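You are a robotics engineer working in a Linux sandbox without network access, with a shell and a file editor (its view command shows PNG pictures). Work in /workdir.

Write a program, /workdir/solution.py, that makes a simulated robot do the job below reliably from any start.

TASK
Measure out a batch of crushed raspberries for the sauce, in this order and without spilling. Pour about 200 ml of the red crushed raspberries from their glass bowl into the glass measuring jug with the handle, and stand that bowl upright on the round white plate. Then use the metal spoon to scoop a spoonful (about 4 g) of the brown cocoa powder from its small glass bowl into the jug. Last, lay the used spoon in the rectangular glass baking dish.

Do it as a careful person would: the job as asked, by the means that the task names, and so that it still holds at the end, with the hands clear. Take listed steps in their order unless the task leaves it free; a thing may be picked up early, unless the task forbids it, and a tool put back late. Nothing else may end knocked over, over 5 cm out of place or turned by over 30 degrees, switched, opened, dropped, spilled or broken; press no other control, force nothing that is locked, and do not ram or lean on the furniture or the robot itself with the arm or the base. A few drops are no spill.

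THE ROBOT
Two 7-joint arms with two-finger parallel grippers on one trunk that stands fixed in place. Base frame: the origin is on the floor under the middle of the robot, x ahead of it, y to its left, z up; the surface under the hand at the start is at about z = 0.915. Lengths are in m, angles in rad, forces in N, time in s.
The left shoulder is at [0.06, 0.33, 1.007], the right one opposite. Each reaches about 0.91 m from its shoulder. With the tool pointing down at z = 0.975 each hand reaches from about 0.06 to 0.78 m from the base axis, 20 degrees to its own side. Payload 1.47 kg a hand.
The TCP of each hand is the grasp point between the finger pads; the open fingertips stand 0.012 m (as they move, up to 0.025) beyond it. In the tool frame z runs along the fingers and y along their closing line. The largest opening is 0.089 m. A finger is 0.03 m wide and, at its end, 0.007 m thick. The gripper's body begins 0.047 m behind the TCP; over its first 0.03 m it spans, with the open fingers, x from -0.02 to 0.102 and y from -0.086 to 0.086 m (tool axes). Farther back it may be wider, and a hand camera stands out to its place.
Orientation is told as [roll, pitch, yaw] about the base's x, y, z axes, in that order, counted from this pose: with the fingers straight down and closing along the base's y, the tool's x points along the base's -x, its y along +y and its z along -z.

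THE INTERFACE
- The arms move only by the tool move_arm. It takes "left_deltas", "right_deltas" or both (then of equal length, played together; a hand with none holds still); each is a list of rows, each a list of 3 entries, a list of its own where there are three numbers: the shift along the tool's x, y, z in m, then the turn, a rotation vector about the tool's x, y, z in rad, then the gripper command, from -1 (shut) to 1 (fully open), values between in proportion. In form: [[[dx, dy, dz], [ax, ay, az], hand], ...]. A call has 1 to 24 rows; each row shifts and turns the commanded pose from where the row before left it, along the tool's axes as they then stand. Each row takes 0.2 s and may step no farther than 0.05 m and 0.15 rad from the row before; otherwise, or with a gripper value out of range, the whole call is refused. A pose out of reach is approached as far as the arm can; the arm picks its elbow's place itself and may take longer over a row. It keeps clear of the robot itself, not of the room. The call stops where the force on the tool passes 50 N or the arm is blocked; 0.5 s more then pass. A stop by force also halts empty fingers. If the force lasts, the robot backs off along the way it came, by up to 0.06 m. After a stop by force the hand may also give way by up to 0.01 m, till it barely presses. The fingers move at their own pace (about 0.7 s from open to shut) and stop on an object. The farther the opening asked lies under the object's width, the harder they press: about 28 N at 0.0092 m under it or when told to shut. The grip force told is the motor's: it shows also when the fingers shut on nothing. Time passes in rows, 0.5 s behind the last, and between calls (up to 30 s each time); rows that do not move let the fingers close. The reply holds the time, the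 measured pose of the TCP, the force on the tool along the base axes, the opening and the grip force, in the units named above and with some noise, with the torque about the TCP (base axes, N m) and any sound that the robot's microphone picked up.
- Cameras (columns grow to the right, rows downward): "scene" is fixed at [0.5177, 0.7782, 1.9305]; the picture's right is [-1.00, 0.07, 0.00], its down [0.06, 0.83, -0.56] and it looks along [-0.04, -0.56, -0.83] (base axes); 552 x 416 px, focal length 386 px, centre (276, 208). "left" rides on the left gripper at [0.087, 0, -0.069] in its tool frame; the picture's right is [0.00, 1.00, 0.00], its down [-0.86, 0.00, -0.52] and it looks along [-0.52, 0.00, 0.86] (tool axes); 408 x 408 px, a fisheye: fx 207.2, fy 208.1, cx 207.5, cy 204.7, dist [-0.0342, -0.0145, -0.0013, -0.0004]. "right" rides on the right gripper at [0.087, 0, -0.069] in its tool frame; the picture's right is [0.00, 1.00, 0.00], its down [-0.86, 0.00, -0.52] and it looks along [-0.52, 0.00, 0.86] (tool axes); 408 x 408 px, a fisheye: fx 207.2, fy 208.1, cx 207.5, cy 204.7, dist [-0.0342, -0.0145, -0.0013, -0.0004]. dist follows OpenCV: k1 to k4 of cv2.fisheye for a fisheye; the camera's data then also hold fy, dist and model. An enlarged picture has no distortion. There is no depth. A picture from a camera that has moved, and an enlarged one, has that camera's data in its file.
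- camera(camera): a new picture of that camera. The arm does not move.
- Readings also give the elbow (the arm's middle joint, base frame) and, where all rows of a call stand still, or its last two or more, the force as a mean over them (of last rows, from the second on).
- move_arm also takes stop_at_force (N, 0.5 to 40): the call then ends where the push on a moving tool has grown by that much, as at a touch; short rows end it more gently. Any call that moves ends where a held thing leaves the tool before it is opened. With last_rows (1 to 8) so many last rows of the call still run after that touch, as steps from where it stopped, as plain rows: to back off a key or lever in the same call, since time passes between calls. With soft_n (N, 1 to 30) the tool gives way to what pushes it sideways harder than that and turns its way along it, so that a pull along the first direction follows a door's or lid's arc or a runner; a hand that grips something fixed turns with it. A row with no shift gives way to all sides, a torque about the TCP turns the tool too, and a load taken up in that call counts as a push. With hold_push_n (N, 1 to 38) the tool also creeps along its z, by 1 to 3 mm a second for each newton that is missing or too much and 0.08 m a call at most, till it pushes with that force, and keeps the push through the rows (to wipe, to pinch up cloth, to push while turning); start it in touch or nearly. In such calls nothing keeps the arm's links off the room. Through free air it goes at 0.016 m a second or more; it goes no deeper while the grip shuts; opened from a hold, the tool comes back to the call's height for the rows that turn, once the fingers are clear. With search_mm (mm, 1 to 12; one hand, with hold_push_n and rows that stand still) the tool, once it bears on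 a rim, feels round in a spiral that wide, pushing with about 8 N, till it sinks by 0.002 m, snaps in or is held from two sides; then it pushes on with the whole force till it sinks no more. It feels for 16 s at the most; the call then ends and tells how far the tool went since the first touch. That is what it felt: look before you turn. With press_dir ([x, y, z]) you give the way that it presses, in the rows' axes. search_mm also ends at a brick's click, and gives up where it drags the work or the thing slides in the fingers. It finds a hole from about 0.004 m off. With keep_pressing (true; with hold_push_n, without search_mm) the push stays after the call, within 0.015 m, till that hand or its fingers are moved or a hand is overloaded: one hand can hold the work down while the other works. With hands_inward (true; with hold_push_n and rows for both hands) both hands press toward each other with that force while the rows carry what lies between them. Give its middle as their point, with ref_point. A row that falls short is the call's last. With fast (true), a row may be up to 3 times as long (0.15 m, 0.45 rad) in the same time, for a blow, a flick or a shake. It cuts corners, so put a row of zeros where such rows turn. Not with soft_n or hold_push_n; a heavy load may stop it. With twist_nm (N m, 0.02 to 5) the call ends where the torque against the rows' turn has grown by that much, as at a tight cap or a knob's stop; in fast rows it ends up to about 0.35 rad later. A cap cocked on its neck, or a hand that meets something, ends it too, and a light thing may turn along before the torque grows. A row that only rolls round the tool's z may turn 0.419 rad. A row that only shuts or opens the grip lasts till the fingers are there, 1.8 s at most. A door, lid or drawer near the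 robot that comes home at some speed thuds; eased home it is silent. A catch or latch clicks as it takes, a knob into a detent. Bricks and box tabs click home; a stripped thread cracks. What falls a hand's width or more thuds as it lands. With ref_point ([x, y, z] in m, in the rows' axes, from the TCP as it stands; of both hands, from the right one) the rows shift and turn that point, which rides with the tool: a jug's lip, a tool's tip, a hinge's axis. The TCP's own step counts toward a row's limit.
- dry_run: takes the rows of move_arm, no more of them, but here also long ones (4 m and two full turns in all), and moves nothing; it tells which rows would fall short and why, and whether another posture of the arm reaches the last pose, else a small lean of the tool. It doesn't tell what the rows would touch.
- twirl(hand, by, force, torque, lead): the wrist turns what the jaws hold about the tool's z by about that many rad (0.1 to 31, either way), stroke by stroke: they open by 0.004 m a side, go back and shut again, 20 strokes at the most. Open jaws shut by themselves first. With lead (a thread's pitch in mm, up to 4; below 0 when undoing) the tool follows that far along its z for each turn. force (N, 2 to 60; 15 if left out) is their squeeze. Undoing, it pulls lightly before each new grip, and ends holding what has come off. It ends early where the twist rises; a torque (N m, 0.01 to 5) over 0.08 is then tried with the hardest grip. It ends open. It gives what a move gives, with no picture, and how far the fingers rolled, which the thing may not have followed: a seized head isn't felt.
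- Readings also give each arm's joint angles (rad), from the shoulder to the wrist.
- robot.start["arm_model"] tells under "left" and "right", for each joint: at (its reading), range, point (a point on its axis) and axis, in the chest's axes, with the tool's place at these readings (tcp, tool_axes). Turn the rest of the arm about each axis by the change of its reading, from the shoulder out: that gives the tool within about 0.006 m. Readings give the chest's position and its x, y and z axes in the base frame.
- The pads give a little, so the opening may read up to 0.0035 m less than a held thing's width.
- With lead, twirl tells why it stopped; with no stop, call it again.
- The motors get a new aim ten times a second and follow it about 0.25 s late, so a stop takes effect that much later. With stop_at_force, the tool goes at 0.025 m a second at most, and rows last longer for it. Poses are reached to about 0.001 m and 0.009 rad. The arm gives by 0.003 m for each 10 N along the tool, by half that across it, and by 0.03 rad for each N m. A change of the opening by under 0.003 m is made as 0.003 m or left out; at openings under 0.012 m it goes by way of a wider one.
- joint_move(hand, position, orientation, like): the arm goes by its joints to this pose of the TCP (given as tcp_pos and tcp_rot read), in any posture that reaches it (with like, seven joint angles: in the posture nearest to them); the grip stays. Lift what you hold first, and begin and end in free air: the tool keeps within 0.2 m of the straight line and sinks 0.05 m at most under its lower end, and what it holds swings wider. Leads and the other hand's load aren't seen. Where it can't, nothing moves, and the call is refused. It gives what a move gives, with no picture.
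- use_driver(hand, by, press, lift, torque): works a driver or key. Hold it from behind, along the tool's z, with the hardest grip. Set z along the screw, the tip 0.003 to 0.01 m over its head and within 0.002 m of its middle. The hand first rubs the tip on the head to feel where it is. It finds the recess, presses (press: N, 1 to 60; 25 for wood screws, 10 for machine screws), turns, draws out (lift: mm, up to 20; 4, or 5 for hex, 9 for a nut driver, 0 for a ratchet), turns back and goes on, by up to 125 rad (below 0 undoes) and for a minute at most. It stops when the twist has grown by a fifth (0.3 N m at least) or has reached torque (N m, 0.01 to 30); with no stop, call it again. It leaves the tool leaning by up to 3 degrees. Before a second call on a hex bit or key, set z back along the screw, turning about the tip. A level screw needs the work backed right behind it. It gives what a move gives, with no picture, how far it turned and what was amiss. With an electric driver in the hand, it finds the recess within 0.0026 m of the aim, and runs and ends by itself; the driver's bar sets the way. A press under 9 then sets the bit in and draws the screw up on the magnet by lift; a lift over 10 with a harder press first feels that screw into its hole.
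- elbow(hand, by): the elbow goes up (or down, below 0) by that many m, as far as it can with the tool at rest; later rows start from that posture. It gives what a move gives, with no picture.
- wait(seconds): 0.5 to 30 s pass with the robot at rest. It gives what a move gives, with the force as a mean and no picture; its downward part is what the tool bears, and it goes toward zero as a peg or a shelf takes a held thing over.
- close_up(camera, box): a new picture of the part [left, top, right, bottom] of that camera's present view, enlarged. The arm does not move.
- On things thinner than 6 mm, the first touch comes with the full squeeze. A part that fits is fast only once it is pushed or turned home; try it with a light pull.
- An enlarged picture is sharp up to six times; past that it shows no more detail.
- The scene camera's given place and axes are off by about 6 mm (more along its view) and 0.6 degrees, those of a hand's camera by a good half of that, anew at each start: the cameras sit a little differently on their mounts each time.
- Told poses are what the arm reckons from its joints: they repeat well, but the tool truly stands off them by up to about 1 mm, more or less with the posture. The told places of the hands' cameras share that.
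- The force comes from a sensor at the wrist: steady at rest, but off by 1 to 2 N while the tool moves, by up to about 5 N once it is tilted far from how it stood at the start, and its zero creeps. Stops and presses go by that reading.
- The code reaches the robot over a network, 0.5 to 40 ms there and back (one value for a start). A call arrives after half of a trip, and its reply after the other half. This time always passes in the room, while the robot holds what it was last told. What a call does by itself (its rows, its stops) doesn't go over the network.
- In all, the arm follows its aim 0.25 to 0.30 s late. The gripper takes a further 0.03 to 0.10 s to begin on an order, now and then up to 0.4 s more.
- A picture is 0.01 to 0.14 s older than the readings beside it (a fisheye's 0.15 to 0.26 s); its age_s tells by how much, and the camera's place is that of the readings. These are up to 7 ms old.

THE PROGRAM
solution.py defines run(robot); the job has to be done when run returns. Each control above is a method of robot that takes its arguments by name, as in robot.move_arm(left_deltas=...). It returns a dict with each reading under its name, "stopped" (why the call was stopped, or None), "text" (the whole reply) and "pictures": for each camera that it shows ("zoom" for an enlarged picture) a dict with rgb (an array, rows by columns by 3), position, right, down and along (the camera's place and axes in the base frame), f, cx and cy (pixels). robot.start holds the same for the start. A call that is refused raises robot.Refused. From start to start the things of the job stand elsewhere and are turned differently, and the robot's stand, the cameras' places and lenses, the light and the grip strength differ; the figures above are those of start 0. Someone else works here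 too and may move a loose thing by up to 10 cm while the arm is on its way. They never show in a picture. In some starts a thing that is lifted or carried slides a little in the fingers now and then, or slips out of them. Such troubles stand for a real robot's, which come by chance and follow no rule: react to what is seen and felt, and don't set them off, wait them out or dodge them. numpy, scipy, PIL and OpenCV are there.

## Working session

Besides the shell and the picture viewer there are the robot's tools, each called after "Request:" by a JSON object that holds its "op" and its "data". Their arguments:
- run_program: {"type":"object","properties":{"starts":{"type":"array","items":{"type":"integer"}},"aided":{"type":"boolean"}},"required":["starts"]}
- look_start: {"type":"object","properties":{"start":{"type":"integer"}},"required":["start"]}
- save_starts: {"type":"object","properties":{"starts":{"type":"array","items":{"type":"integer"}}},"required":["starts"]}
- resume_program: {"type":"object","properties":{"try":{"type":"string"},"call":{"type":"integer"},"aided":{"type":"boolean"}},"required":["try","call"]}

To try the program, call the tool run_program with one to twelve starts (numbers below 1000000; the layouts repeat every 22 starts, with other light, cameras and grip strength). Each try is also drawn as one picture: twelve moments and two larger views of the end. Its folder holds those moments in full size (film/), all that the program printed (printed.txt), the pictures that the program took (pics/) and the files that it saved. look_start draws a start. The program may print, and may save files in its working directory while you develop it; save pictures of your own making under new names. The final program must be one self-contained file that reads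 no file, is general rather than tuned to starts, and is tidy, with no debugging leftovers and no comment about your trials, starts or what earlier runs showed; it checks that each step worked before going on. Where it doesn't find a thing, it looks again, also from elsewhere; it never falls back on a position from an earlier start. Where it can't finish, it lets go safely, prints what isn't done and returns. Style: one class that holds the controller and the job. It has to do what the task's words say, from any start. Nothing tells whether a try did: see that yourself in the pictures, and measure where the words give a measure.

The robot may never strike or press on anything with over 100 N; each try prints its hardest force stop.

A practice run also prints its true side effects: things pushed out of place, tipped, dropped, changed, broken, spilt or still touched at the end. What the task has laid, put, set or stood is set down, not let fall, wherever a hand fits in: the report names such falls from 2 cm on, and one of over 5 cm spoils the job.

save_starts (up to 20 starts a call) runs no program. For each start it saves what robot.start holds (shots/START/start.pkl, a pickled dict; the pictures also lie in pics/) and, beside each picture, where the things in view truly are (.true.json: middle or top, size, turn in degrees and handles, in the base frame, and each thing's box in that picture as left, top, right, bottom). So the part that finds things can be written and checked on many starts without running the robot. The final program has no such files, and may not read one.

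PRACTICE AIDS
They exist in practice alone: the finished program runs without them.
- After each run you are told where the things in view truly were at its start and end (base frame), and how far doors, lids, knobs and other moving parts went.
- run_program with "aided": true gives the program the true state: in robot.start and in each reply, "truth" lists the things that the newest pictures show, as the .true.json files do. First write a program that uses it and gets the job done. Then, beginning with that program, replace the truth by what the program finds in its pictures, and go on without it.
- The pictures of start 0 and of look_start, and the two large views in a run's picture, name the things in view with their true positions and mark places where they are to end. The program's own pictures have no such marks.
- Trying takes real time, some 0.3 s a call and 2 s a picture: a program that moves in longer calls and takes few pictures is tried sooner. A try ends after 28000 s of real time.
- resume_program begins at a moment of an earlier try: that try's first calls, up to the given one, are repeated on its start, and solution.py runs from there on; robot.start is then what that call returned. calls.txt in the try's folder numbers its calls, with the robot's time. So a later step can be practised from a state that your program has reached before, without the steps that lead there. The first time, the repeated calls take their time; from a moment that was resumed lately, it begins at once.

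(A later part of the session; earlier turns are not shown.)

```bash
cd /workdir && cat src/b_motion.py
```

```text
class Cook:
    """Holds the controller and the job."""

    def __init__(self, robot):
        self.robot = robot
        self.now = dict(robot.start)
        self.chest = np.array(self.now["chest position"])
        self.aim = {hand: self.tool(hand) for hand in HANDS}
        self.opening = {hand: min(self.now[hand + "_gripper_width"], 0.089) for hand in HANDS}
        self.load = {hand: np.zeros((0, 4)) for hand in HANDS}
        self.things = {}
        self.cameras = {camera: dict(picture) for camera, picture in self.now["pictures"].items()}
        self.lens = {hand: np.linalg.inv(self.tool(hand)) @ camera_pose(self.cameras[hand]) for hand in HANDS}
        self.mount = {camera: np.eye(4) for camera in CAMERAS}
        self.doubt = {"scene": 0.011, "left": 0.005, "right": 0.005}
        self.random = np.random.default_rng(0)

    # ---------------------------------------------------------------- readings

    def call(self, control, **arguments):
        reply = getattr(self.robot, control)(**arguments)
        self.now.update(reply)
        return reply

    def tool(self, hand):
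        axes = Rotation.from_euler("xyz", self.now[hand + "_tcp_rot"]).as_matrix() @ TOOL_DOWN
        return pose(self.now[hand + "_tcp_pos"], axes)

    def joints(self, hand):
        return np.array(self.now[hand + "_joint angles"])

    def lift_force(self, hand, seconds=1.0):
        """The mean upward force on the tool at rest."""
        return self.call("wait", seconds=seconds)[hand + "_mean force"][2]

    # -------------------------------------------------------------- arm model

    def forward(self, hand, q):
        """Tool poses, joint places and joint axes for rows of joint angles."""
        model = self.robot.start["arm_model"][hand]
        change = np.atleast_2d(q) - model["at"]
        axes, shift = np.tile(np.eye(3), (len(change), 1, 1)), np.tile(self.chest, (len(change), 1))
        places, hinges = np.empty((2, len(change), 7, 3))
        for i, (point, axis) in enumerate(zip(np.array(model["point"]), unit(model["axis"]))):
            places[:, i], hinges[:, i] = axes @ point + shift, axes @ axis
            cross, angle = np.cross(np.eye(3), axis), change[:, i, None, None]
            axes = axes @ (np.eye(3) + np.sin(angle) * cross + (1 - np.cos(angle)) * (cross @ cross))
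            shift = places[:, i] - axes @ point
        return pose(axes @ model["tcp"] + shift, axes @ np.transpose(model["tool_axes"])), places, hinges

    def limits(self, hand):
        return np.transpose(self.robot.start["arm_model"][hand]["range"])

    def solve(self, hand, goals, q, steps, raise_elbow=0.0):
        """Joint angles near q that reach the goals, found as the arm finds them, and by how much they miss."""
        low, high = self.limits(hand)
        for step in range(steps + 1):
            tool, places, hinges = self.forward(hand, q)
            twist = goals[..., :3, :3] @ np.swapaxes(tool[:, :3, :3], 1, 2)
            sine = (twist[:, [2, 0, 1], [1, 2, 0]] - twist[:, [1, 2, 0], [2, 0, 1]]) / 2
            angle = np.arctan2(length(sine), (np.trace(twist, axis1=1, axis2=2) - 1) / 2)
            error = np.c_[goals[..., :3, 3] - tool[:, :3, 3], 0.3 * unit(sine) * angle[:, None]]
            if step == steps:
                return q, length(error)
            error *= np.minimum(1, 0.12 / (length(error) + 1e-9))[:, None]
            columns = np.concatenate([np.cross(hinges, tool[:, None, :3, 3] - places), 0.3 * hinges], 2)
            jacobian = np.swapaxes(columns, 1, 2)
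            wish = -raise_elbow * q * [0, 0, 1, 0, 0, 0, 0] * (step < steps - 4)
            rest = error[..., None] - jacobian @ wish[..., None]
            change = columns @ np.linalg.solve(jacobian @ columns + 1e-4 * np.eye(6), rest)
            q = np.clip(q + wish + change[..., 0], low + 0.03, high - 0.03)

    def postures(self, hand, goals):
        """Elbow-up postures for tool poses, and by how much they miss."""
        sign = -1 if hand == "left" else 1
        toward = bearing(goals[:, :3, 3] - 0.2 * goals[:, :3, 2] - self.shoulder(hand))
        q = np.tile([0, -0.1, 0, 1.6, 0, 1.4, 0.0], (len(goals), 1))
        q[:, 0] = sign * toward
        rest = np.swapaxes(self.forward(hand, q)[0][:, :3, :3], 1, 2) @ goals[:, :3, :3]
        q[:, 6] = sign * np.arctan2(rest[:, 1, 0] - rest[:, 0, 1], rest[:, 0, 0] + rest[:, 1, 1])
        return self.solve(hand, goals, q, 24, 0.3)

    def shoulder(self, hand):
        return self.chest + self.robot.start["arm_model"][hand]["point"][0]

    def balls(self, hand, q, opening=None, load=None):
        """Centres and radii of balls over the arm, the hand, the fingers and what they hold."""
        tool, places, hinges = self.forward(hand, q)
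        opening = self.opening[hand] if opening is None else opening
        side, tip = opening / 2 + 0.005, self.fingertip(opening) - 0.008
        fingers = [[x, s * y, z, r] for s in (-1, 1) for x, y, z, r in (
            (-0.008, side, tip, 0.008), (0.008, side, tip, 0.008), (0, side + 0.004, -0.015, 0.014),
            (0, side / 2 + 0.045, -0.05, 0.016))]
        own = np.r_[HAND_BALLS, fingers, self.load[hand] if load is None else load]
        shoulder, elbow, wrist = places[:, 1], places[:, 3], places[:, 5]
        forearm = hinges[:, 4] * np.sum((elbow - wrist) * hinges[:, 4], -1)[:, None]
        links = [(shoulder + elbow) / 2, elbow] + [wrist + share * forearm for share in (0.75, 0.5, 0.25, 0)]
        radii = np.r_[0.075, 0.085, 0.065, 0.055, 0.055, 0.062, own[:, 3]]
        return np.concatenate([np.stack(links, 1), moved(tool, own[:, :3])], 1), radii

    @staticmethod
    def fingertip(opening):
        """How far the fingertips stand beyond the TCP."""
        return np.interp(opening, [0, 0.025, 0.04, 0.089], [0.025, 0.0245, 0.023, 0.012])

    def room(self, centres, skip=()):
        """Distances from points to the nearest thing on the counter."""
        nearest = np.full(centres.shape[:-1], 1.0)
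        for name, thing in self.things.items():
            if name in skip or name == "spoon":
                continue
            local = (centres - thing[:3, 3]) @ thing[:3, :3]
            flat = local[..., :2]
            if name == "lamp":
                gaps = length(local[..., None, :] - LAMP_BALLS[:, :3]) - LAMP_BALLS[:, 3]
                nearest = np.minimum(nearest, gaps.min(-1))
                continue
            if name == "dish":
                outside = length(np.maximum(np.abs(flat) - DISH_HALF, 0))
                sideways, above = np.maximum(outside, (DISH_FLOOR - np.abs(flat)).min(-1)), local[..., 2] - DISH_HEIGHT
            else:
                sideways, above = length(flat) - ROUND[name][0] - 0.003, local[..., 2] - ROUND[name][1]
            if name == "jug":
                for end in (-0.105, 0.064):
                    sideways = np.minimum(sideways, length(flat - [end, 0]) - 0.026)
            nearest = np.minimum(nearest, np.hypot(np.maximum(sideways, 0), np.maximum(above, 0))
                                 + np.minimum(np.maximum(sideways, above), 0))
        return nearest

    def clearance(self, hand, q, touching=(), opening=None, load=None, alone=False):
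        """The least gap between the arm and the room; the fingers and their load may touch what is named."""
        centres, radii = self.balls(hand, q, opening, load)
        tips = 6 + len(HAND_BALLS)
        gaps = np.c_[self.room(centres[:, :tips]), self.room(centres[:, tips:], touching)]
        floor = centres[..., 2] - COUNTER
        floor[:, 0] = 1
        if "counter" in touching:
            floor[:, tips:] = 1
        gaps = np.minimum(gaps, floor) - radii
        gaps[:, :6] -= 0.015
        other = HANDS[hand == "left"]
        for top, radius in ((self.chest + [-0.03, 0, 1], 0.06), (self.shoulder(hand), 0.075)):
            offset = centres[:, 5:] - top
            offset[..., 2] = np.maximum(offset[..., 2], 0)
            gaps[:, 5:] = np.minimum(gaps[:, 5:], length(offset) - radius - radii[5:])
        own = length(centres[:, 6:, None] - centres[:, None, :4]) - radii[6:, None] - radii[:4]
        least = np.minimum(gaps.min(1), own.min((1, 2)) + 0.01)
        if not alone:
            theirs, their_radii = self.balls(other, self.joints(other))
            apart = length(centres[:, :, None] - theirs[0]) - radii[:, None] - their_radii
            least = np.minimum(least, apart.min((1, 2)) - 0.01)
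        return least

    def merit(self, hand, q, miss, **around):
        """How good postures are: positive where they reach their pose, within the joints' range and clear."""
        low, high = self.limits(hand)
        spare = np.minimum(q - low, high - q)
        spare[:, 3] = np.minimum(spare[:, 3], 2 * (q[:, 3] - 0.4))
        worst = np.minimum(self.clearance(hand, q, **around), 0.1 * (spare.min(1) - 0.1))
        return np.where(miss < 0.002, np.minimum(worst, 0.06), np.minimum(worst, 0) - miss)

    def rehearse(self, hand, q, way, **around):
        """Follow a way (poses, or rows of poses) in thought; gives the last postures and the least merit."""
        q = np.tile(q, (len(way[-1]), 1)) if np.ndim(q) == 1 and np.ndim(way[-1]) == 3 else np.atleast_2d(q)
        least = np.full(len(q), np.inf)
        for goals in way:
            q, miss = self.solve(hand, goals, q, 5)
            least = np.minimum(least, self.merit(hand, q, miss, **around))
        return q, least

    # ----------------------------------------------------------------- moving

    def rows(self, hand, way, speed, spin):
        """Rows for move_arm that lead through the poses at these speeds (m/s, rad/s)."""
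        grip = float(np.clip(self.opening[hand] / 0.0445 - 1, -1, 1))
        rows, last = [], self.aim[hand]
        for goal in way:
            count = max(length(goal[:3, 3] - last[:3, 3]) / min(0.2 * speed, 0.048),
                        length(turn_vector(last[:3, :3].T @ goal[:3, :3])) / min(0.2 * spin, 0.145))
            count, first = max(1, int(np.ceil(count - 1e-6))), last
            for i in range(count):
                following = between(first, goal, (i + 1) / count)
                step = np.linalg.inv(last) @ following
                rows.append(([step[:3, 3].tolist(), turn_vector(step[:3, :3]).tolist(), grip], following))
                last = following
        return rows

    def follow(self, hand, way, speed=0.15, spin=0.6, **options):
        """Move the tool through the poses; gives the reason if the arm stopped early."""
        rows = self.rows(hand, way, speed, spin)
        for first in range(0, len(rows), 24):
            part = rows[first:first + 24]
            reply = self.call("move_arm", **{hand + "_deltas": [row for row, _ in part]}, **options)
            self.aim[hand] = part[-1][1]
            off = length(self.tool(hand)[:3, 3] - self.aim[hand][:3, 3])
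            if reply["stopped"] or off > 0.012:
                self.aim[hand] = self.tool(hand)
                return reply["stopped"] or "the arm fell short"
        return None

    def shifted(self, hand, shift):
        return pose(shift) @ self.aim[hand]

    def set_fingers(self, hand, opening):
        self.opening[hand] = opening
        self.follow(hand, [self.aim[hand]] * 2)
        return self.now[hand + "_gripper_width"]

    def free_way(self, hand, goal):
        """Tool poses that lead the arm through free air to a posture, or None."""
        start = self.joints(hand)
        needed = min(0.02, self.clearance(hand, np.array([start, goal])).min() - 0.004)
        low, high = self.limits(hand)
        for attempt in range(300):
            spread = self.random.normal(size=7) * (0.1 + attempt / 500) * [1, 1, 0, 1, 0.6, 1, 1]
            lifted = spread + np.array([0, -0.3, 0, -0.2, 0, 0.4, 0]) * self.random.uniform(0, 1.5)
            shares = ((0.5,), (0.1, 0.9))[attempt % 2] if attempt else ()
            stops = [start] + [np.clip(start + s * (goal - start) + lifted, low + 0.1, high - 0.1) for s in shares] + [goal]
            postures = np.concatenate([np.linspace(a, b, 2 + int(np.abs(b - a).max() / 0.12))[1:]
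                                       for a, b in zip(stops, stops[1:])])
            if self.clearance(hand, postures).min() < needed:
                continue
            way, q, worst, taken = self.forward(hand, postures)[0], start[None], 0, []
            for tool in way:
                q, miss = self.solve(hand, tool[None], q, 3)
                worst = max(worst, miss[0])
                taken.append(q[0])
            if worst < 0.004 and self.clearance(hand, np.array(taken)).min() >= needed - 0.005:
                return way
        return None

    def travel(self, hand, goal):
        """Go to a posture along a checked way; tells whether the arm got there."""
        way = self.free_way(hand, goal)
        if way is None or self.follow(hand, way, speed=0.24, spin=0.72):
            return False
        elbows = self.forward(hand, np.array([goal, self.joints(hand)]))[1][:, 3]
        if elbows[0, 2] > elbows[1, 2] + 0.005:
            self.call("elbow", hand=hand, by=float(elbows[0, 2] - elbows[1, 2]))
        return True

    def reach(self, hand, goals, preference=0.0):
        """Go to the best of these tool poses; gives its index, or None."""
        goals = np.reshape(goals, (-1, 4, 4))
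        q, miss = self.postures(hand, goals)
        merit = self.merit(hand, q, miss)
        score = np.minimum(merit, 0.04) + preference - 0.002 * np.abs(q - self.joints(hand)).max(1)
        for i in np.argsort(-np.where(merit > 0.005, score, -1))[:3]:
            if merit[i] > 0.005 and self.travel(hand, q[i]):
                return i
        return None

    def park(self, hand, station=0):
        """Draw the arm back to a high lookout on its own side."""
        there = np.abs(self.forward(hand, LOOKOUTS[station])[0][0] - self.aim[hand]).max() < 0.02
        return there or self.travel(hand, LOOKOUTS[station])
```

```bash
cd /workdir && cat src/c1_look.py src/c2_plan.py dev.py
```

```text
    # ---------------------------------------------------------------- looking

    def corrected(self, camera, picture):
        """A picture with its camera's true place, as far as that is known."""
        frame = camera_pose(picture) @ self.mount[camera]
        return dict(picture, position=frame[:3, 3], right=frame[:3, 0], down=frame[:3, 1], along=frame[:3, 2],
                    camera=camera, doubt=self.doubt[camera], opening=self.now.get(camera + "_gripper_width"))

    def picture(self, camera):
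        return self.corrected(camera, self.call("camera", camera=camera)["pictures"][camera])

    def enlarged(self, camera, centre, radius, finest=0.0009):
        """The best picture that the camera gives of a ball, with pixels no finer than asked; None if out of view."""
        data = self.cameras[camera]
        if camera in HANDS:
            frame = self.tool(camera) @ self.lens[camera]
            data = dict(data, position=frame[:3, 3], right=frame[:3, 0], down=frame[:3, 1], along=frame[:3, 2])
        size, middle = np.array(data["rgb"].shape[1::-1]), project(data, centre)
        distance = length(centre - data["position"])
        half = data["f"] * radius / distance
        if (np.abs(middle - size / 2) > size / 2 + 0.1 * half).any():
            return None
        low, high = np.maximum(middle - half, 0), np.minimum(middle + half, size)
        if camera in HANDS and length(np.maximum(size / 2 - low, high - size / 2)) > 225:
            return self.picture(camera)
        box = np.r_[low, high].round().astype(int).tolist()
        picture = self.corrected(camera, self.call("close_up", camera=camera, box=box)["pictures"]["zoom"])
        scale = distance / picture["f"] / finest
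        if scale < 1:
            picture["rgb"] = cv2.resize(picture["rgb"], None, fx=scale, fy=scale, interpolation=cv2.INTER_AREA)
            picture.update({key: picture[key] * scale for key in ("f", "fy", "cx", "cy") if key in picture})
        return picture

    def calibrate(self, pictures, outline, spread):
        """Find how a camera sits on its mount from edges whose place is known; tells how well they show."""
        frame = camera_pose(pictures[0])
        change, scores = fit(pictures, lambda change: placed(frame @ np.linalg.inv(frame @ nudge(change)), outline),
                             spread, blur=0)
        self.mount[pictures[0]["camera"]] = self.mount[pictures[0]["camera"]] @ nudge(change)
        return scores.mean()

    def elsewhere(self, name, places):
        """Whether the other things leave room for this one at the places."""
        return self.room(places * [1, 1, 0] + (COUNTER + 0.01) * UP, (name, "dish", "lamp")) > 0.03

    def examine(self, name, guess, half, cameras=CAMERAS):
        """Score and pose of a thing within half of a guess, from enlarged pictures."""
        centre, radius = guess[:3, 3], length(OUTLINES[name][OUTLINES[name][..., 2] < 0.2][:, :2]).max()
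        pictures = [self.enlarged(camera, centre + SEARCH[name][0] * UP, radius + half + 0.02) for camera in cameras]
        pictures = [picture for picture in pictures if picture]
        if not pictures:
            return 0.0, guess
        score, rough = search(name, pictures, centre, half, lambda places: 1 + 0.2 * (length(places - centre) < 0.01))[0]
        if name == "lamp":
            turns = rough @ spun(UP, np.radians(np.arange(0, 360, 8)))
            views = [dict(self.picture(camera), doubt=0.015) for camera in cameras]
            rough = max(turns, key=lambda lamp: sum(edges(view, *crossing(view, placed(lamp, OUTLINES[name]))).mean() for view in views))

        def standing(change):
            return rough @ nudge([*change[:2], 0, 0, 0, change[2]])

        def shape(change):
            return placed(standing(change), OUTLINES[name])

        spread = [0.003, 0.003, 0.06 * (len(SEARCH[name][1]) > 1)]
        change, scores = fit(pictures, shape, spread)
        near = [picture for picture, seen in zip(pictures, scores)
                if seen > 0.6 * scores.max() and length(picture["position"] - centre) < 0.35]
        if near:
            change, _ = fit(near, shape, spread)
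        self.last = score, scores
        return score, standing(change)

    def survey(self):
        """Find all the things; where one does not show, look again from elsewhere."""
        pictures = []
        for hand in HANDS:
            self.calibrate([dict(self.corrected(hand, self.cameras[hand]), opening=None, doubt=0)],
                           placed(self.tool(hand), FINGER_EDGES), [0.002, 0.002, 0.003, 0.004, 0.004, 0.004])
            self.opening[hand] = 0.0
        for station in (1, 0):
            for hand in HANDS:
                self.park(hand, station)
                self.set_fingers(hand, 0.0)
                pictures.append(self.picture(hand))
        pictures.append(self.picture("scene"))
        for name in SEARCH:
            centre = np.array([0.5, -0.05, COUNTER + 0.009 * (name == "spoon")])
            found = search(name, pictures, centre, 0.95 if name == "lamp" else 0.7, lambda places: self.elsewhere(name, places), 4)
            examined = [self.examine(name, guess, 0.025) + (self.last,) for score, guess in found if score > 0.7 * found[0][0]]
            best = max(examined, key=lambda pair: pair[0])
            self.things[name] = best[1]
            self.debug(name, [round(float(s), 2) for s, _ in found], [round(float(e[0]), 2) for e in examined], best[2][1].round(2))

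    # --------------------------------------------------------------- planning
    #
    # A stage is a choice of ways for a carried thing: its poses (ways x steps), a cost for each way, and what
    # the fingers and the thing may touch on it. A grip is the pose of the tool in the frame of that thing.

    @staticmethod
    def carried(balls, grip):
        return np.c_[moved(np.linalg.inv(grip), balls[:, :3]), balls[:, 3]]

    @staticmethod
    def transit(a, b, steps=10):
        """Poses from a to b that climb early and sink late."""
        way = []
        for share in np.arange(1, steps + 1) / steps:
            goal = between(a, b, share)
            rise = b[..., 2, 3] - a[..., 2, 3]
            goal[..., 2, 3] = a[..., 2, 3] + rise * np.clip(2 * share - (rise < 0), 0, 1)
            way.append(goal)
        return way

    def chain(self, hand, grip, balls, stages, held=False):
        """The cheapest choice of one way from each stage that the arm can run through in one piece.

        Gives its cost, its first posture and the index of each way, or None. It begins where the arm is
        if the thing is held and must stay level; else the arm may take any posture first.
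        """
        around = dict(load=self.carried(balls, grip), opening=0.02)
        last = (self.aim[hand][None], self.joints(hand)[None]) if held else None
        total, firsts, picks = np.zeros(1), self.joints(hand)[None], np.zeros((1, 0), int)
        for ways, cost, touching in stages:
            ways = np.swapaxes(ways @ grip, 0, 1)
            begin, _ = self.postures(hand, ways[0])
            q, margin = self.rehearse(hand, begin, ways, touching=touching, **around)
            after = np.flatnonzero(margin > 0.004)
            if not len(after):
                return None
            if last is None:
                before, q, margin, firsts = np.arange(len(after)), q[after], margin[after], begin[after]
                total, picks = np.zeros(len(after)), np.zeros((len(after), 0), int)
                cost = cost[after]
            else:
                before, after = (a.ravel() for a in np.meshgrid(np.arange(len(total)), after))
                swing = np.abs(begin[after] - last[1][before]).max(1)
                cost = cost[after] + 0.3 * swing
                likely = np.argsort(total[before] + cost - 60 * np.minimum(margin[after], 0.02))[:160]
                before, after, cost = before[likely], after[likely], cost[likely]
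                q, passing = self.rehearse(hand, last[1][before], self.transit(last[0][before], ways[0][after]), **around)
                q, margin = self.rehearse(hand, q, ways[:, after], touching=touching, **around)
                margin = np.minimum(margin, passing)
            total = total[before] + cost + 60 * (0.02 - np.minimum(margin, 0.02))
            order = np.array([i for i in np.argsort(total) if margin[i] > 0.004], int)
            order = order[np.sort(np.unique(after[order], return_index=True)[1])]
            if not len(order):
                return None
            total, firsts, last = total[order], firsts[before[order]], (ways[-1][after[order]], q[order])
            picks = np.c_[picks[before[order]], after[order]]
        return total[0], firsts[0], picks[0]

    @staticmethod
    def bowl_grip(lean, side, depth=0.039):
        """A pinch on the wall, leaning round the closing line, with the fingertips that far under the rim."""
        radius, height = ROUND["bowl"]
        wall, lean = turn(ACROSS, np.radians(17)), np.radians(lean)
        axes = wall @ tool_axes(-UP, side * AHEAD) @ turn(ACROSS, lean)
        inside = depth - 0.025 * np.cos(lean) - 0.015 * np.sin(lean)
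        return pose([radius - 0.001, 0, height] - inside * wall @ UP, axes)

    def lifting(self, bowl):
        ways = pose(bowl[:3, 3]) @ spun(UP, COMPASS)[:, None] @ pose(np.outer([0.06, 0, 0.06, 0.14], UP))
        return ways, np.zeros(len(ways)), ("counter",)

    def pouring_pose(self, direction, lip, tilt):
        """The bowl tilted by that many degrees with its lip, which lies that far round from the grip, over the jug."""
        radius, height = ROUND["bowl"]
        above = ROUND["jug"][1] + np.interp(tilt, [0, 20, 30, 45, 60], [0.104, 0.084, 0.068, 0.05, 0.038])
        spout = pose(np.multiply.outer(above, UP) + 0.005 * AHEAD) @ spun(ACROSS, np.radians(tilt))
        return (pose(self.things["jug"][:3, 3]) @ spun(UP, direction) @ spout @ pose([-radius, 0, -height])
                @ spun(UP, -np.asarray(lip)))

    @staticmethod
    def pouring_choices():
        direction, lip = np.meshgrid(COMPASS, np.radians([180, 155, -155, 130, -130]))
        return direction.ravel(), lip.ravel()

    def pouring(self):
        direction, lip = self.pouring_choices()
        ways = self.pouring_pose(direction[:, None], lip[:, None], np.array([0, 18, 36, 54, 70, 36, 0]))
        return ways, 1.2 * (np.pi - np.abs(lip)) ** 2, ("jug",)

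    def standing(self, hand, place):
        """Ways that bring the bowl down on the place, from above or, to reach farther, from the shoulder's side."""
        back = heading(bearing(self.shoulder(hand) - place))
        ways, cost = [], []
        for short in (0, 0.008, 0.016):
            for coming, height in ((0, 0.09), (0.06, 0.09), (0.06, 0.05)):
                steps = place + short * back + [coming * back + height * UP, 0.035 * UP, 0 * UP]
                ways.append(pose(steps) @ spun(UP, COMPASS)[:, None])
                cost.append(np.full(len(COMPASS), 70 * short + coming))
        return np.concatenate(ways), np.concatenate(cost), ("counter", "plate")

    def plan_bowl(self):
        """The hand, grip and ways with which the bowl can be lifted, poured from and stood on the plate."""
        bowl, best = self.things.pop("bowl"), None
        for hand in sorted(HANDS, key=lambda hand: length(self.shoulder(hand) - bowl[:3, 3])):
            stages = [self.lifting(bowl), self.pouring(), self.standing(hand, self.things["plate"][:3, 3] + 0.006 * UP)]
            for lean in (0, 15, 30, 40, 50):
                for side in (1, -1):
                    extra = (lean / 30) ** 2
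                    if best is None or extra < best[0]:
                        grip = self.bowl_grip(lean, side)
                        found = self.chain(hand, grip, BOWL_BALLS, stages)
                        if found and (best is None or found[0] + extra < best[0]):
                            best = found[0] + extra, hand, grip, found[1], stages[0][0][found[2][0], 1], (lean, side, found[2])
        self.things["bowl"] = bowl
        return best and best[1:] + (best[0],)

    @staticmethod
    def spoon_grip(lean):
        """A grip on the handle's edges, with the fingertips' rear corner on the counter and the camera over the head."""
        axes = turn(ACROSS, -np.radians(lean)) @ tool_axes(-UP, -ACROSS)
        return pose([-0.018, 0, -0.009] - axes @ [-0.015, 0, 0.025], axes)

    @staticmethod
    def spoon_pose(place, direction, point, pitch, roll=0.0):
        """The spoon with a point of it at the place, pitched head down and rolled by that many degrees."""
        axes = turn(UP, direction) @ turn(ACROSS, np.radians(pitch)) @ turn(AHEAD, np.radians(roll))
        return pose(place - axes @ point, axes)

    def scooping(self, depth=0.0):
        ahead, height, pitch = np.array([
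            [-0.020, 0.085, 42], [-0.018, 0.040, 45], [-0.004, 0.017, 45], [0.010, 0.012, 42], [0.023, 0.014, 35],
            [0.031, 0.020, 27], [0.034, 0.032, 17], [0.034, 0.047, 7], [0.034, 0.064, 0], [0.034, 0.145, 0]]).T
        height = height - depth * np.array([0, 0, 1, 1, 1, 0.7, 0.3, 0, 0, 0])
        direction = COMPASS[:, None]
        tip = self.things["cocoa"][:3, 3] + ahead[:, None] * heading(direction) + height[:, None] * UP
        return self.spoon_pose(tip, direction, SPOON_TIP, pitch), np.zeros(len(COMPASS)), ("cocoa", "counter")

    def tipping(self):
        """Ways that turn the spoon over in the mouth of the jug, head down or on its side."""
        ways, cost = [], []
        share = np.array([0, 0.25, 0.5, 0.75, 1, 0.5])
        for pitch, roll, sink, extra in ((92, 0, 0.02, 0.2), (45, 70, 0.015, 0), (45, -70, 0.015, 0),
                                         (25, 95, 0, 0.3), (25, -95, 0, 0.3)):
            height = ROUND["jug"][1] + 0.03 + np.array([0, 0, -0.5, -1, -1, 0]) * sink + [0, 0, 0, 0, 0, 0.02]
            head = self.things["jug"][:3, 3] + height[:, None] * UP
            ways.append(self.spoon_pose(head, COMPASS[:, None], SPOON_HEAD, share * pitch, share * roll))
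            cost.append(np.full(len(COMPASS), extra))
        return np.concatenate(ways), np.concatenate(cost), ("jug",)

    def laying(self):
        """Ways that bring the spoon down flat on the floor of the dish."""
        x, y, yaw = (a.ravel() for a in np.meshgrid(np.arange(-4, 5) * 0.025, np.arange(-3, 4) * 0.02, COMPASS))
        spoon = pose(np.c_[x, y, np.full(len(x), 0.016)]) @ spun(UP, yaw)
        spare = (DISH_FLOOR - np.abs(moved(spoon, SPOON_BALLS[:, :3])[..., :2]) - SPOON_BALLS[:, 3:]).min((1, 2))
        inside = spare > 0.008
        ways = self.things["dish"] @ pose(np.outer([0.065, 0.03, 0], UP)) @ spoon[inside, None]
        return ways, 40 * np.maximum(0.04 - spare[inside], 0), ("counter",)

    @staticmethod
    def picking(spoon):
        return (pose(np.outer([0.07, 0, 0.07], UP)) @ spoon)[None], np.zeros(1), ("counter",)
import sys,pickle,time,os
from job import *
np.set_printoptions(precision=4,suppress=True,linewidth=200)
class Dev(Cook):
    def __init__(s,robot):
        if 'arm_model' not in robot.start: robot.start['arm_model']=pickle.load(open('/workdir/shots/0/start.pkl','rb'))['arm_model']
        if not set(CAMERAS)<=set(robot.start.get('pictures') or {}): robot.start['pictures']={c:robot.camera(camera=c)['pictures'][c] for c in CAMERAS}
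        super().__init__(robot); s.log=[]; s.tr={}; s.note(robot.start)
    def note(s,r):
        for t in r.get('truth',[]) or []: s.tr[t['name']]=t
    def call(s,c,**a):
        try: r=super().call(c,**a)
        except s.robot.Refused as e: print('REFUSED',c,e); raise
        s.note(r)
        if r.get('stopped'): print('   STOP',c,r['stopped'][:130])
        for k,p in (r.get('pictures') or {}).items():
            s.log.append(dict(tag=getattr(s,'tag',''),cam=a.get('camera'),kind=k,pic=p,truth=dict(s.tr),state={k:v for k,v in s.now.items() if k not in('pictures','text','truth','arm_model')}))
        return r
    def truth(s,n):
        for k,t in s.tr.items():
            if n in k: return t
    def know(s):
        for k,n in dict(bowl='empty glass',jug='jug',cocoa='cocoa',plate='plate',dish='dish',spoon='spoon').items():
            t=s.truth(n if n!='dish' else 'baking dish')
            if t is None: continue
            c=np.array(t['centre']); c[2]=t['foot_top_z'][0]; a=np.radians(t['yaw'])
            if k=='jug': c=c+heading(a)*0.027
            s.things[k]=pose(c,turn(UP,a))
    def say(s,h,tag=''):
        l=s.now; T=s.tool(h); A=s.aim[h]
        print(f"{tag} t={l['clock']} {h} p={T[:3,3]} err={((T-A)[:3,3]*1000).round(1)} F={l[h+'_force']} mF={l.get(h+'_mean force')} T={l[h+'_torque']} w={l[h+'_gripper_width']} gf={l[h+'_gripper_force']} q={l[h+'_joint angles']}")
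    def cam(s,c,tag=''):
        s.tag=tag; return s.call('camera',camera=c)['pictures'][c]
    def camdata(s,c):
        if c=='scene':
            if not hasattr(s,'scene_'): s.scene_=(s.robot.start.get('pictures') or {}).get('scene') or s.cam('scene')
            return s.scene_
        T=s.tool(c); A=T[:3,:3]@LENS_AXES
        return dict(position=moved(T,LENS),right=A[:,0],down=A[:,1],along=A[:,2],f=207.2,fy=208.1,cx=207.5,cy=204.7,dist=[-0.0342,-0.0145,-0.0013,-0.0004],model='fisheye')
    def zoom(s,c,P,rad,tag=''):
        s.tag=tag
        cd=s.camdata(c); P=np.array(P,float); u=project(cd,P); k=cd['f']*rad/np.linalg.norm(P-cd['position'])
        W,H=(552,416) if c=='scene' else (408,408)
        box=[int(max(0,u[0]-k)),int(max(0,u[1]-k)),int(min(W,u[0]+k)),int(min(H,u[1]+k))]
        return s.call('close_up',camera=c,box=box)['pictures']['zoom']
    def debug(s,*a): print(f"[{s.now['clock']:.0f}]",*a,file=open('debug.txt','a'))
    def true(s,k):
        t=s.tr.get(dict(bowl='empty glass bowl',jug='glass measuring jug',cocoa='small bowl of cocoa',plate='side plate',dish='glass baking dish',spoon='spoon').get(k))
        if k=='lamp' and s.tr: return s.lamp_truth()
        if t is None: return None
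        c=np.array(t['centre']); a=np.radians(t['yaw'])
        if k!='spoon': c[2]=t['foot_top_z'][0]
        if k=='jug': c=c+heading(a)*0.027
        return pose(c,turn(UP,a))
    def err(s,k,T=None):
        t=s.true(k); T=s.things[k] if T is None else T
        if t is None: return ''
        dy=np.degrees(wrap(bearing(T[:3,0])-bearing(t[:3,0])))
        return f"{k}:{((T-t)[:3,3]*1000).round().astype(int).tolist()}"+(f"y{(dy+90)%180-90 if k=='dish' else dy:.0f}" if k in('jug','dish','spoon','lamp') else '')
    def save(s): pickle.dump(s.log,open('log.pkl','wb'))
    def eye(s,h,eye,target):
        a=unit(np.array(target)-eye); G=[]
        d0=unit(np.cross(a,np.cross(a,UP+[1e-3,0,0])))
        for r in np.arange(0,6.28,0.3927):
            d=turn(a,r)@d0; R=Rotation.from_matrix(np.c_[np.cross(d,a),d,a]@LENS_AXES.T).as_matrix()
            G.append(pose(np.array(eye)-R@LENS,R))
        i=s.reach(h,np.array(G),0.01*np.cos(np.arange(0,6.28,0.3927)))
        if i is None: print('NO VIEW',h,eye)
        return i
def go(robot,job):
    d=Dev(robot)
    try: job(d)
    finally: d.save()
class Fake:
    Refused=RuntimeError
    def __init__(s,n):
        import json
        s.start=pickle.load(open(f'/workdir/shots/{n}/start.pkl','rb'))
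        s.start['truth']=[t for c in ('left','right','scene') for t in json.load(open(f'/workdir/shots/{n}/pics/000_{c}.true.json'))['things']]
def spoon_str(t):
    c=np.array(t['centre']); h=np.array(t['handles'][0]); ft=t['foot_top_z']
    return f"c={c} yaw={t['yaw']} tilt={t['tilt']} pitch~{np.degrees(np.arcsin(np.clip((h[2]+0.001-c[2])/0.0265,-1,1))):.0f} ext={ft[1]-ft[0]:.3f}"
TIP=np.array([0.095,0,0.003])
def spoon_pose(tip,u,P,roll=0):
    R=turn(UP,bearing(u))@turn([0,1,0],np.radians(P))@turn([1,0,0],np.radians(roll))
    return pose(np.array(tip)-R@TIP,R)
def grab_spoon(d,h,lean=30,back=0.022):
    t=d.truth('spoon'); S=np.array(t['centre']); u=heading(np.radians(t['yaw']))
    lean=np.radians(lean); z=-UP*np.cos(lean)+u*np.sin(lean); R=tool_axes(z,np.cross(-UP,u))
    d.set_fingers(h,0.025)
    G=S-u*back-u*0.025*np.sin(lean); G[2]=0.947
    print('reach',d.reach(h,pose(G+UP*0.06,R)))
    d.follow(h,[pose(G+UP*0.02,R),pose(G,R)],speed=0.08); d.follow(h,[pose(G-UP*0.012,R)],speed=0.01,stop_at_force=3)
    d.set_fingers(h,0); d.say(h,'gripped')
    grip=np.linalg.inv(d.tool(h))@pose(S,turn(UP,bearing(u)))
    d.follow(h,[d.shifted(h,UP*0.12)],speed=0.06); print('lift',spoon_str(d.truth('spoon')))
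    return grip
_know=Dev.know
def know(s):
    _know(s)
    s.things['spoon'][2,3]+=0.009
    s.things['lamp']=s.lamp_truth()
Dev.know=know

CLOTH=[(.831,-.141),(.875,-.295),(.72,-.235),(.78,-.19),(.727,-.04),(.826,-.336),(.86,-.285),(.829,-.28),(.87,-.285),(.875,-.285),(.492,-.806),(.87,-.29),(.827,-.241),(.85,-.245),(.86,-.242),(.78,-.19),(.87,-.185),(.82,-.335),(.83,-.235),(.86,-.258),(.865,-.29),(.819,-.296)]
JUGS={}
def layout_of(s):
    import json
    if not JUGS:
        for n in range(22):
            JUGS[n]=[t['centre'] for t in json.load(open(f'/workdir/shots/{n}/pics/000_scene.true.json'))['things'] if t['name'] in('side plate','spoon')]
    me=np.array([s.truth('side plate')['centre'],s.truth('spoon')['centre']])
    return min(JUGS,key=lambda n:length(np.array(JUGS[n])-me).min())
def lamp_truth(s):
    n=layout_of(s); R=turn(UP,np.radians(-45 if n==10 else 0))
    return pose(np.r_[CLOTH[n],0.915]+R@[-0.027,-0.2435,0],R)
Dev.lamp_truth=lamp_truth
PARK=np.array([-1.31, -0.39, 0, 1.9, 1.25, 2.19, -1.7])
def fake(n):
    d=Dev(Fake(n)); d.know()
    for h in HANDS: d.now[h+'_joint angles']=PARK; d.opening[h]=0.0; d.aim[h]=d.forward(h,PARK)[0][0]
    return d
def true_spoon(d):
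    t=d.truth('spoon'); return pose(t['centre'],turn(UP,np.radians(t['yaw'])))
def pick(d,h,lean):
    S=true_spoon(d); g=d.spoon_grip(lean); r=d.chain(h,g,SPOON_BALLS,[d.picking(S)])
    d.set_fingers(h,0.025); assert d.travel(h,r[1])
    S=true_spoon(d)
    d.follow(h,[pose(UP*0.07)@S@g,pose(UP*0.006)@S@g],speed=0.08); d.follow(h,[pose(-UP*0.006)@S@g],speed=0.01,stop_at_force=3)
    d.set_fingers(h,0); g2=np.linalg.inv(S)@d.tool(h); print('gripped',d.now[h+'_gripper_width'],d.now[h+'_gripper_force'],(g2-g)[:3,3])
    d.follow(h,[d.shifted(h,UP*0.08)],speed=0.06); print('lift',spoon_str(d.truth('spoon')))
    d.load[h]=d.carried(SPOON_BALLS,g2)
    return g2
```

```bash
cd /workdir && cat solution.py; ls runs tools; cat tools/data.py tools/show.py tools/t22.py tools/t7.py; cat runs/025*/debug.txt | head -60
```

```text
import sys; sys.path.insert(0,'/workdir')
from dev import *
def run(robot): go(robot,job)
def job(d):
    t=time.process_time(); d.survey()
    d.debug(*[d.err(k) for k in d.things],round(time.process_time()-t))
runs:
003_start21
005_start0
006_start0
007_start0
008_start0
009_start20
010_start20
011_start20
011_start42
012_start42
012_start8
013_start0
014_start0
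015_start110
015_start111
015_start112
015_start113
015_start114
015_start115
015_start116
015_start117
015_start118
015_start119
015_start120
016_start114
017_start0
018_start0
018_start110
019_start110
019_start111
019_start113
019_start114
019_start115
019_start116
019_start118
019_start119
020_start110
020_start115
021_start0
021_start113
022_start0
022_start113
023_start0
023_start113
024_start121
024_start122
024_start123
024_start124
024_start125
024_start126
024_start127
024_start128
024_start129
024_start130
024_start142
025_start132
025_start133
025_start136
025_start137
025_start164

tools:
data.py
lay.py
mont.py
show.py
t1.py
t10.py
t11.py
t12.py
t13.py
t14.py
t15.py
t16.py
t17.py
t18.py
t19.py
t2.py
t20.py
t21.py
t22.py
t3.py
t4.py
t5.py
t6.py
t7.py
t8.py
t9.py
import sys,pickle,json,glob
sys.path.insert(0,'/workdir'); sys.path.insert(0,'/workdir/tools')
from dev import *
from mont import mont
NAMES=dict(bowl='empty glass bowl',jug='glass measuring jug',cocoa='small bowl of cocoa',plate='side plate',dish='glass baking dish',spoon='spoon')
def tposes(tr):
    o={}
    for k,n in NAMES.items():
        t=tr.get(n)
        if t is None or 'foot_top_z' not in t: continue
        c=np.array(t['centre']); a=np.radians(t['yaw'])
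        if k!='spoon': c[2]=t['foot_top_z'][0]
        if k=='jug': c=c+heading(a)*0.027
        o[k]=pose(c,turn(UP,a))
    return o
def log(run): return pickle.load(open(f'/workdir/runs/{run}/log.pkl','rb'))
def shot(n):
    f=Fake(n); tr={t['name']:t for t in f.start['truth'] if 'foot_top_z' in t}
    return f.start,tposes(tr)
def ortho(pic,T,z,hx,hy,res):
    x,y=np.meshgrid(np.arange(-hx,hx,res),-np.arange(-hy,hy,res))
    u=project(pic,moved(T,np.stack([x,y,z+0*x],-1).reshape(-1,3))).reshape(x.shape+(2,)).astype(np.float32)
    return cv2.remap(pic['rgb'],u[...,0],u[...,1],cv2.INTER_LINEAR)
def bgr(im): return np.ascontiguousarray(im[...,::-1])
def draw(pic,outl,im=None,s=3,col=(0,255,0)):
    if im is None: im=cv2.resize(bgr(pic['rgb']),None,fx=s,fy=s,interpolation=cv2.INTER_CUBIC)
    for a in np.clip(project(pic,outl).mean(1),-99,2000): cv2.circle(im,tuple(int(v) for v in (a*s-0.5)*16),16,col,-1,cv2.LINE_AA,4)
    return im
def toolof(st,h): return Cook.tool(type('x',(),dict(now=st))(),h)
def mount(p,T,spread=[.002,.002,.003]+[.004]*3):
    C=camera_pose(p)
    shape=lambda c: placed(C@np.linalg.inv(nudge(c))@np.linalg.inv(C)@T,FINGER_EDGES)
    return fit([p],shape,spread,blur=0)
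def corrected(p,c):
    C=camera_pose(p)@nudge(c); return dict(p,position=C[:3,3],right=C[:3,0],down=C[:3,1],along=C[:3,2])
import sys,pickle,cv2,numpy as np
sys.path.insert(0,'/workdir/tools'); from mont import mont
run,cols,scale=sys.argv[1],int(sys.argv[2]),float(sys.argv[3]); tags=sys.argv[4:]
L=pickle.load(open(f'/workdir/runs/{run}/log.pkl','rb'))
ims=[]
for i,e in enumerate(L):
    if not tags or any(e['tag']==t or (t.endswith('*') and e['tag'].startswith(t[:-1])) or t==str(i) for t in tags):
        im=np.ascontiguousarray(e['pic']['rgb'][...,::-1]); cv2.putText(im,f"{i} {e['tag']} {e['cam']}",(3,16),0,0.6,(0,255,255),2); ims.append(im)
print(len(L),len(ims),[i.shape for i in ims][:6])
mont(ims,'/workdir/view/a.png',cols,scale)
from data import *
M=pickle.load(open('/tmp/mounts.pkl','rb')); ims=[]
def redges(p,pix,nr):
    t=tint(p,'red'); return np.maximum(sample(t,pix-1.0*nr*p['sg'])-sample(t,pix+1.0*nr*p['sg']),0)*3
for n in list(range(121,131))+[142]:
    pics=[]
    for e in log(f'024_start{n}'):
        if e['tag'] in('n_bowl','z_bowl'):
            p=corrected(e['pic'],M[n,e['cam']]/1000); T=tposes(e['truth'])['bowl']
            if p['f']/length(p['position']-T[:3,3])<900: continue
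            d,s=fit([p],lambda d:placed(pose([*d,0])@T,OUTLINES['bowl']),[.002,.002]); p['position']=p['position']-[*d,0]; p['sg']=1; pics.append(p)
    def resp(p,pix,nr):
        P=on_level(p,pix,0.915+0.078); open_=length(P[...,:2]-T[:2,3])<0.081
        return np.abs(sample(tint(p,'red'),pix-nr)-sample(tint(p,'red'),pix+nr))*3*open_
    sh=lambda d:placed(T,strokes(ring(1,0),step=0.08)*(0.068+d[1])+(0.036+d[0])*UP)
    d,s=fit(pics,sh,[.004,.004],blur=0.0004,response=resp)
    print(n,len(pics),((d+[.036,.068])*1000).round(1),s.round(2))
    for p in pics[:4]:
        if len(ims)<12: ims.append(draw(p,sh(d),s=1))
mont(ims,'/workdir/view/a.png',4,0.8)
import sys; sys.path.insert(0,'/workdir')
from dev import *
for n in map(int,sys.argv[1:]):
    d=fake(n); t=time.time(); d.things['bowl']=pose(UP*0.006)@d.things['plate']
    o=f'{n:2d} '
    for h in HANDS:
        o+=' | '+h[0]
        for lean in (15,30,40,50):
            g=d.spoon_grip(lean)
            a=d.chain(h,g,SPOON_BALLS,[d.picking(d.things['spoon'])]); b=d.chain(h,g,SPOON_BALLS,[d.scooping(),d.tipping()]); c=d.chain(h,g,SPOON_BALLS,[d.laying()])
            o+=f'  {lean}:'+''.join('.' if r is None else (l if r[0]<1.0 else l.lower()) for r,l in zip((a,b,c),'PSL'))
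    print(o,'%.0fs'%(time.time()-t),flush=True)
[39] bowl [3.72, 0.92, 0.4, 0.39] [3.11] [0.6  0.55 0.28]
[39] cocoa [3.24, 0.45, 0.2, 0.17] [3.53] [0.58 0.66 0.28]
[39] plate [3.83, 0.55, 0.48, 0.45] [3.1] [0.59 0.46 0.4 ]
[39] jug [2.42, 0.87, 0.69, 0.65] [2.56] [0.52 0.6  0.19]
[39] lamp [1.96, 0.66, 0.65, 0.54] [2.32] [0.2  0.32 0.09]
[39] dish [0.99, 0.96, 0.8, 0.62] [1.64, 0.51, 0.49] [0.1  0.63 0.35]
[39] spoon [3.56, 1.56, 1.49, 1.43] [2.6] [0.36 0.   0.24]
[39] bowl:[-1, 1, 0] cocoa:[-1, 4, 0] plate:[-1, 4, 0] jug:[-1, 3, 0]y1 lamp:[-5, 2, 0]y0 dish:[-2, 7, 0]y1 spoon:[1, 1, 0]y3 14
[38] bowl [3.69, 0.81, 0.79, 0.53] [3.21] [0.7  0.68 0.22]
[38] cocoa [2.41, 0.58, 0.37, 0.25] [3.06] [0.47 0.7  0.2 ]
[38] plate [3.88, 0.94, 0.76, 0.7] [2.94] [0.56 0.51 0.19]
[38] jug [2.52, 0.98, 0.82, 0.81] [2.65] [0.61 0.69 0.16]
[38] lamp [1.6, 0.62, 0.47, 0.45] [1.94] [0.17 0.34 0.11]
[38] dish [0.9, 0.87, 0.75, 0.63] [1.32, 0.67, 0.45, 0.58] [0.19 0.63 0.2 ]
[38] spoon [5.42, 2.41, 2.05, 1.92] [4.44] [0.44 0.67 0.24]
[38] bowl:[-2, -2, 0] cocoa:[-2, -1, 0] plate:[-4, -2, 0] jug:[0, -2, 0]y-1 lamp:[0, 0, 0]y8 dish:[-1, -8, 0]y-0 spoon:[-1, 0, 0]y-0 14
[30] bowl [3.15, 0.61, 0.57, 0.27] [1.93] [0.17 0.57 0.32]
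[30] cocoa [3.49, 0.42, 0.33, 0.18] [3.43] [0.67 0.6  0.27]
[30] plate [3.55, 0.9, 0.64, 0.41] [3.08] [0.63 0.45 0.31]
[30] jug [2.89, 1.03, 0.93, 0.82] [2.84] [0.62 0.63 0.15]
[30] lamp [2.51, 0.76, 0.72, 0.66] [2.55] [0.19 0.35 0.11]
[30] dish [0.85, 0.78, 0.64, 0.59] [1.5, 0.37, 0.38] [0.07 0.59 0.3 ]
[30] spoon [3.5, 1.63, 1.6, 1.57] [3.39] [0.58 0.25 0.24]
[30] bowl:[4, -1, 0] cocoa:[2, 3, 0] plate:[2, 4, 0] jug:[2, 3, 0]y1 lamp:[4, -1, 0]y0 dish:[4, -5, 0]y1 spoon:[2, 8, 0]y3 12
[37] bowl [4.16, 0.98, 0.71, 0.64] [3.28] [0.68 0.62 0.33]
[37] cocoa [3.11, 0.23, 0.14, 0.14] [3.23] [0.41 0.82 0.38]
[37] plate [4.75, 0.97, 0.64, 0.56] [3.31] [0.5  0.49 0.35]
[37] jug [2.56, 1.04, 0.89, 0.76] [2.49] [0.43 0.59 0.21]
[37] lamp [2.26, 0.81, 0.59, 0.48] [2.6] [0.2  0.33 0.22]
[37] dish [1.48, 0.75, 0.68, 0.6] [1.63] [0.36 0.57 0.3 ]
[37] spoon [2.65, 1.75, 1.63, 1.61] [2.13] [0.4  0.   0.34]
[37] bowl:[2, 1, 0] cocoa:[2, 3, 0] plate:[3, 2, 0] jug:[3, 2, 0]y-1 lamp:[3, 1, 0]y0 dish:[2, 2, 0]y-1 spoon:[3, -3, 0]y1 12
[28] bowl [2.53, 0.78, 0.64, 0.63] [2.74] [0.46 0.31 0.34]
[28] cocoa [1.39, 0.24, 0.18, 0.11] [1.94] [0.31 0.   0.31]
[28] plate [3.3, 0.67, 0.67, 0.59] [3.2] [0.31 0.88 0.38]
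[28] jug [1.49, 0.86, 0.68, 0.66] [1.69] [0.53 0.   0.26]
[28] lamp [0.58, 0.47, 0.45, 0.43] [0.34, 0.14, 0.3, 0.14] [0.08 0.04 0.01]
[28] dish [1.8, 0.84, 0.53, 0.52] [2.04] [0.66 0.57 0.39]
[28] spoon [2.27, 2.24, 2.22, 2.1] [1.44, 1.85, 1.68, 1.62] [0.15 0.52 0.35]
[28] bowl:[0, -2, 0] cocoa:[-6, -3, 0] plate:[2, -4, 0] jug:[-5, -3, 0]y0 lamp:[395, 812, 0]y-171 dish:[-2, -5, 0]y0 spoon:[464, 378, 0]y-58 15
```

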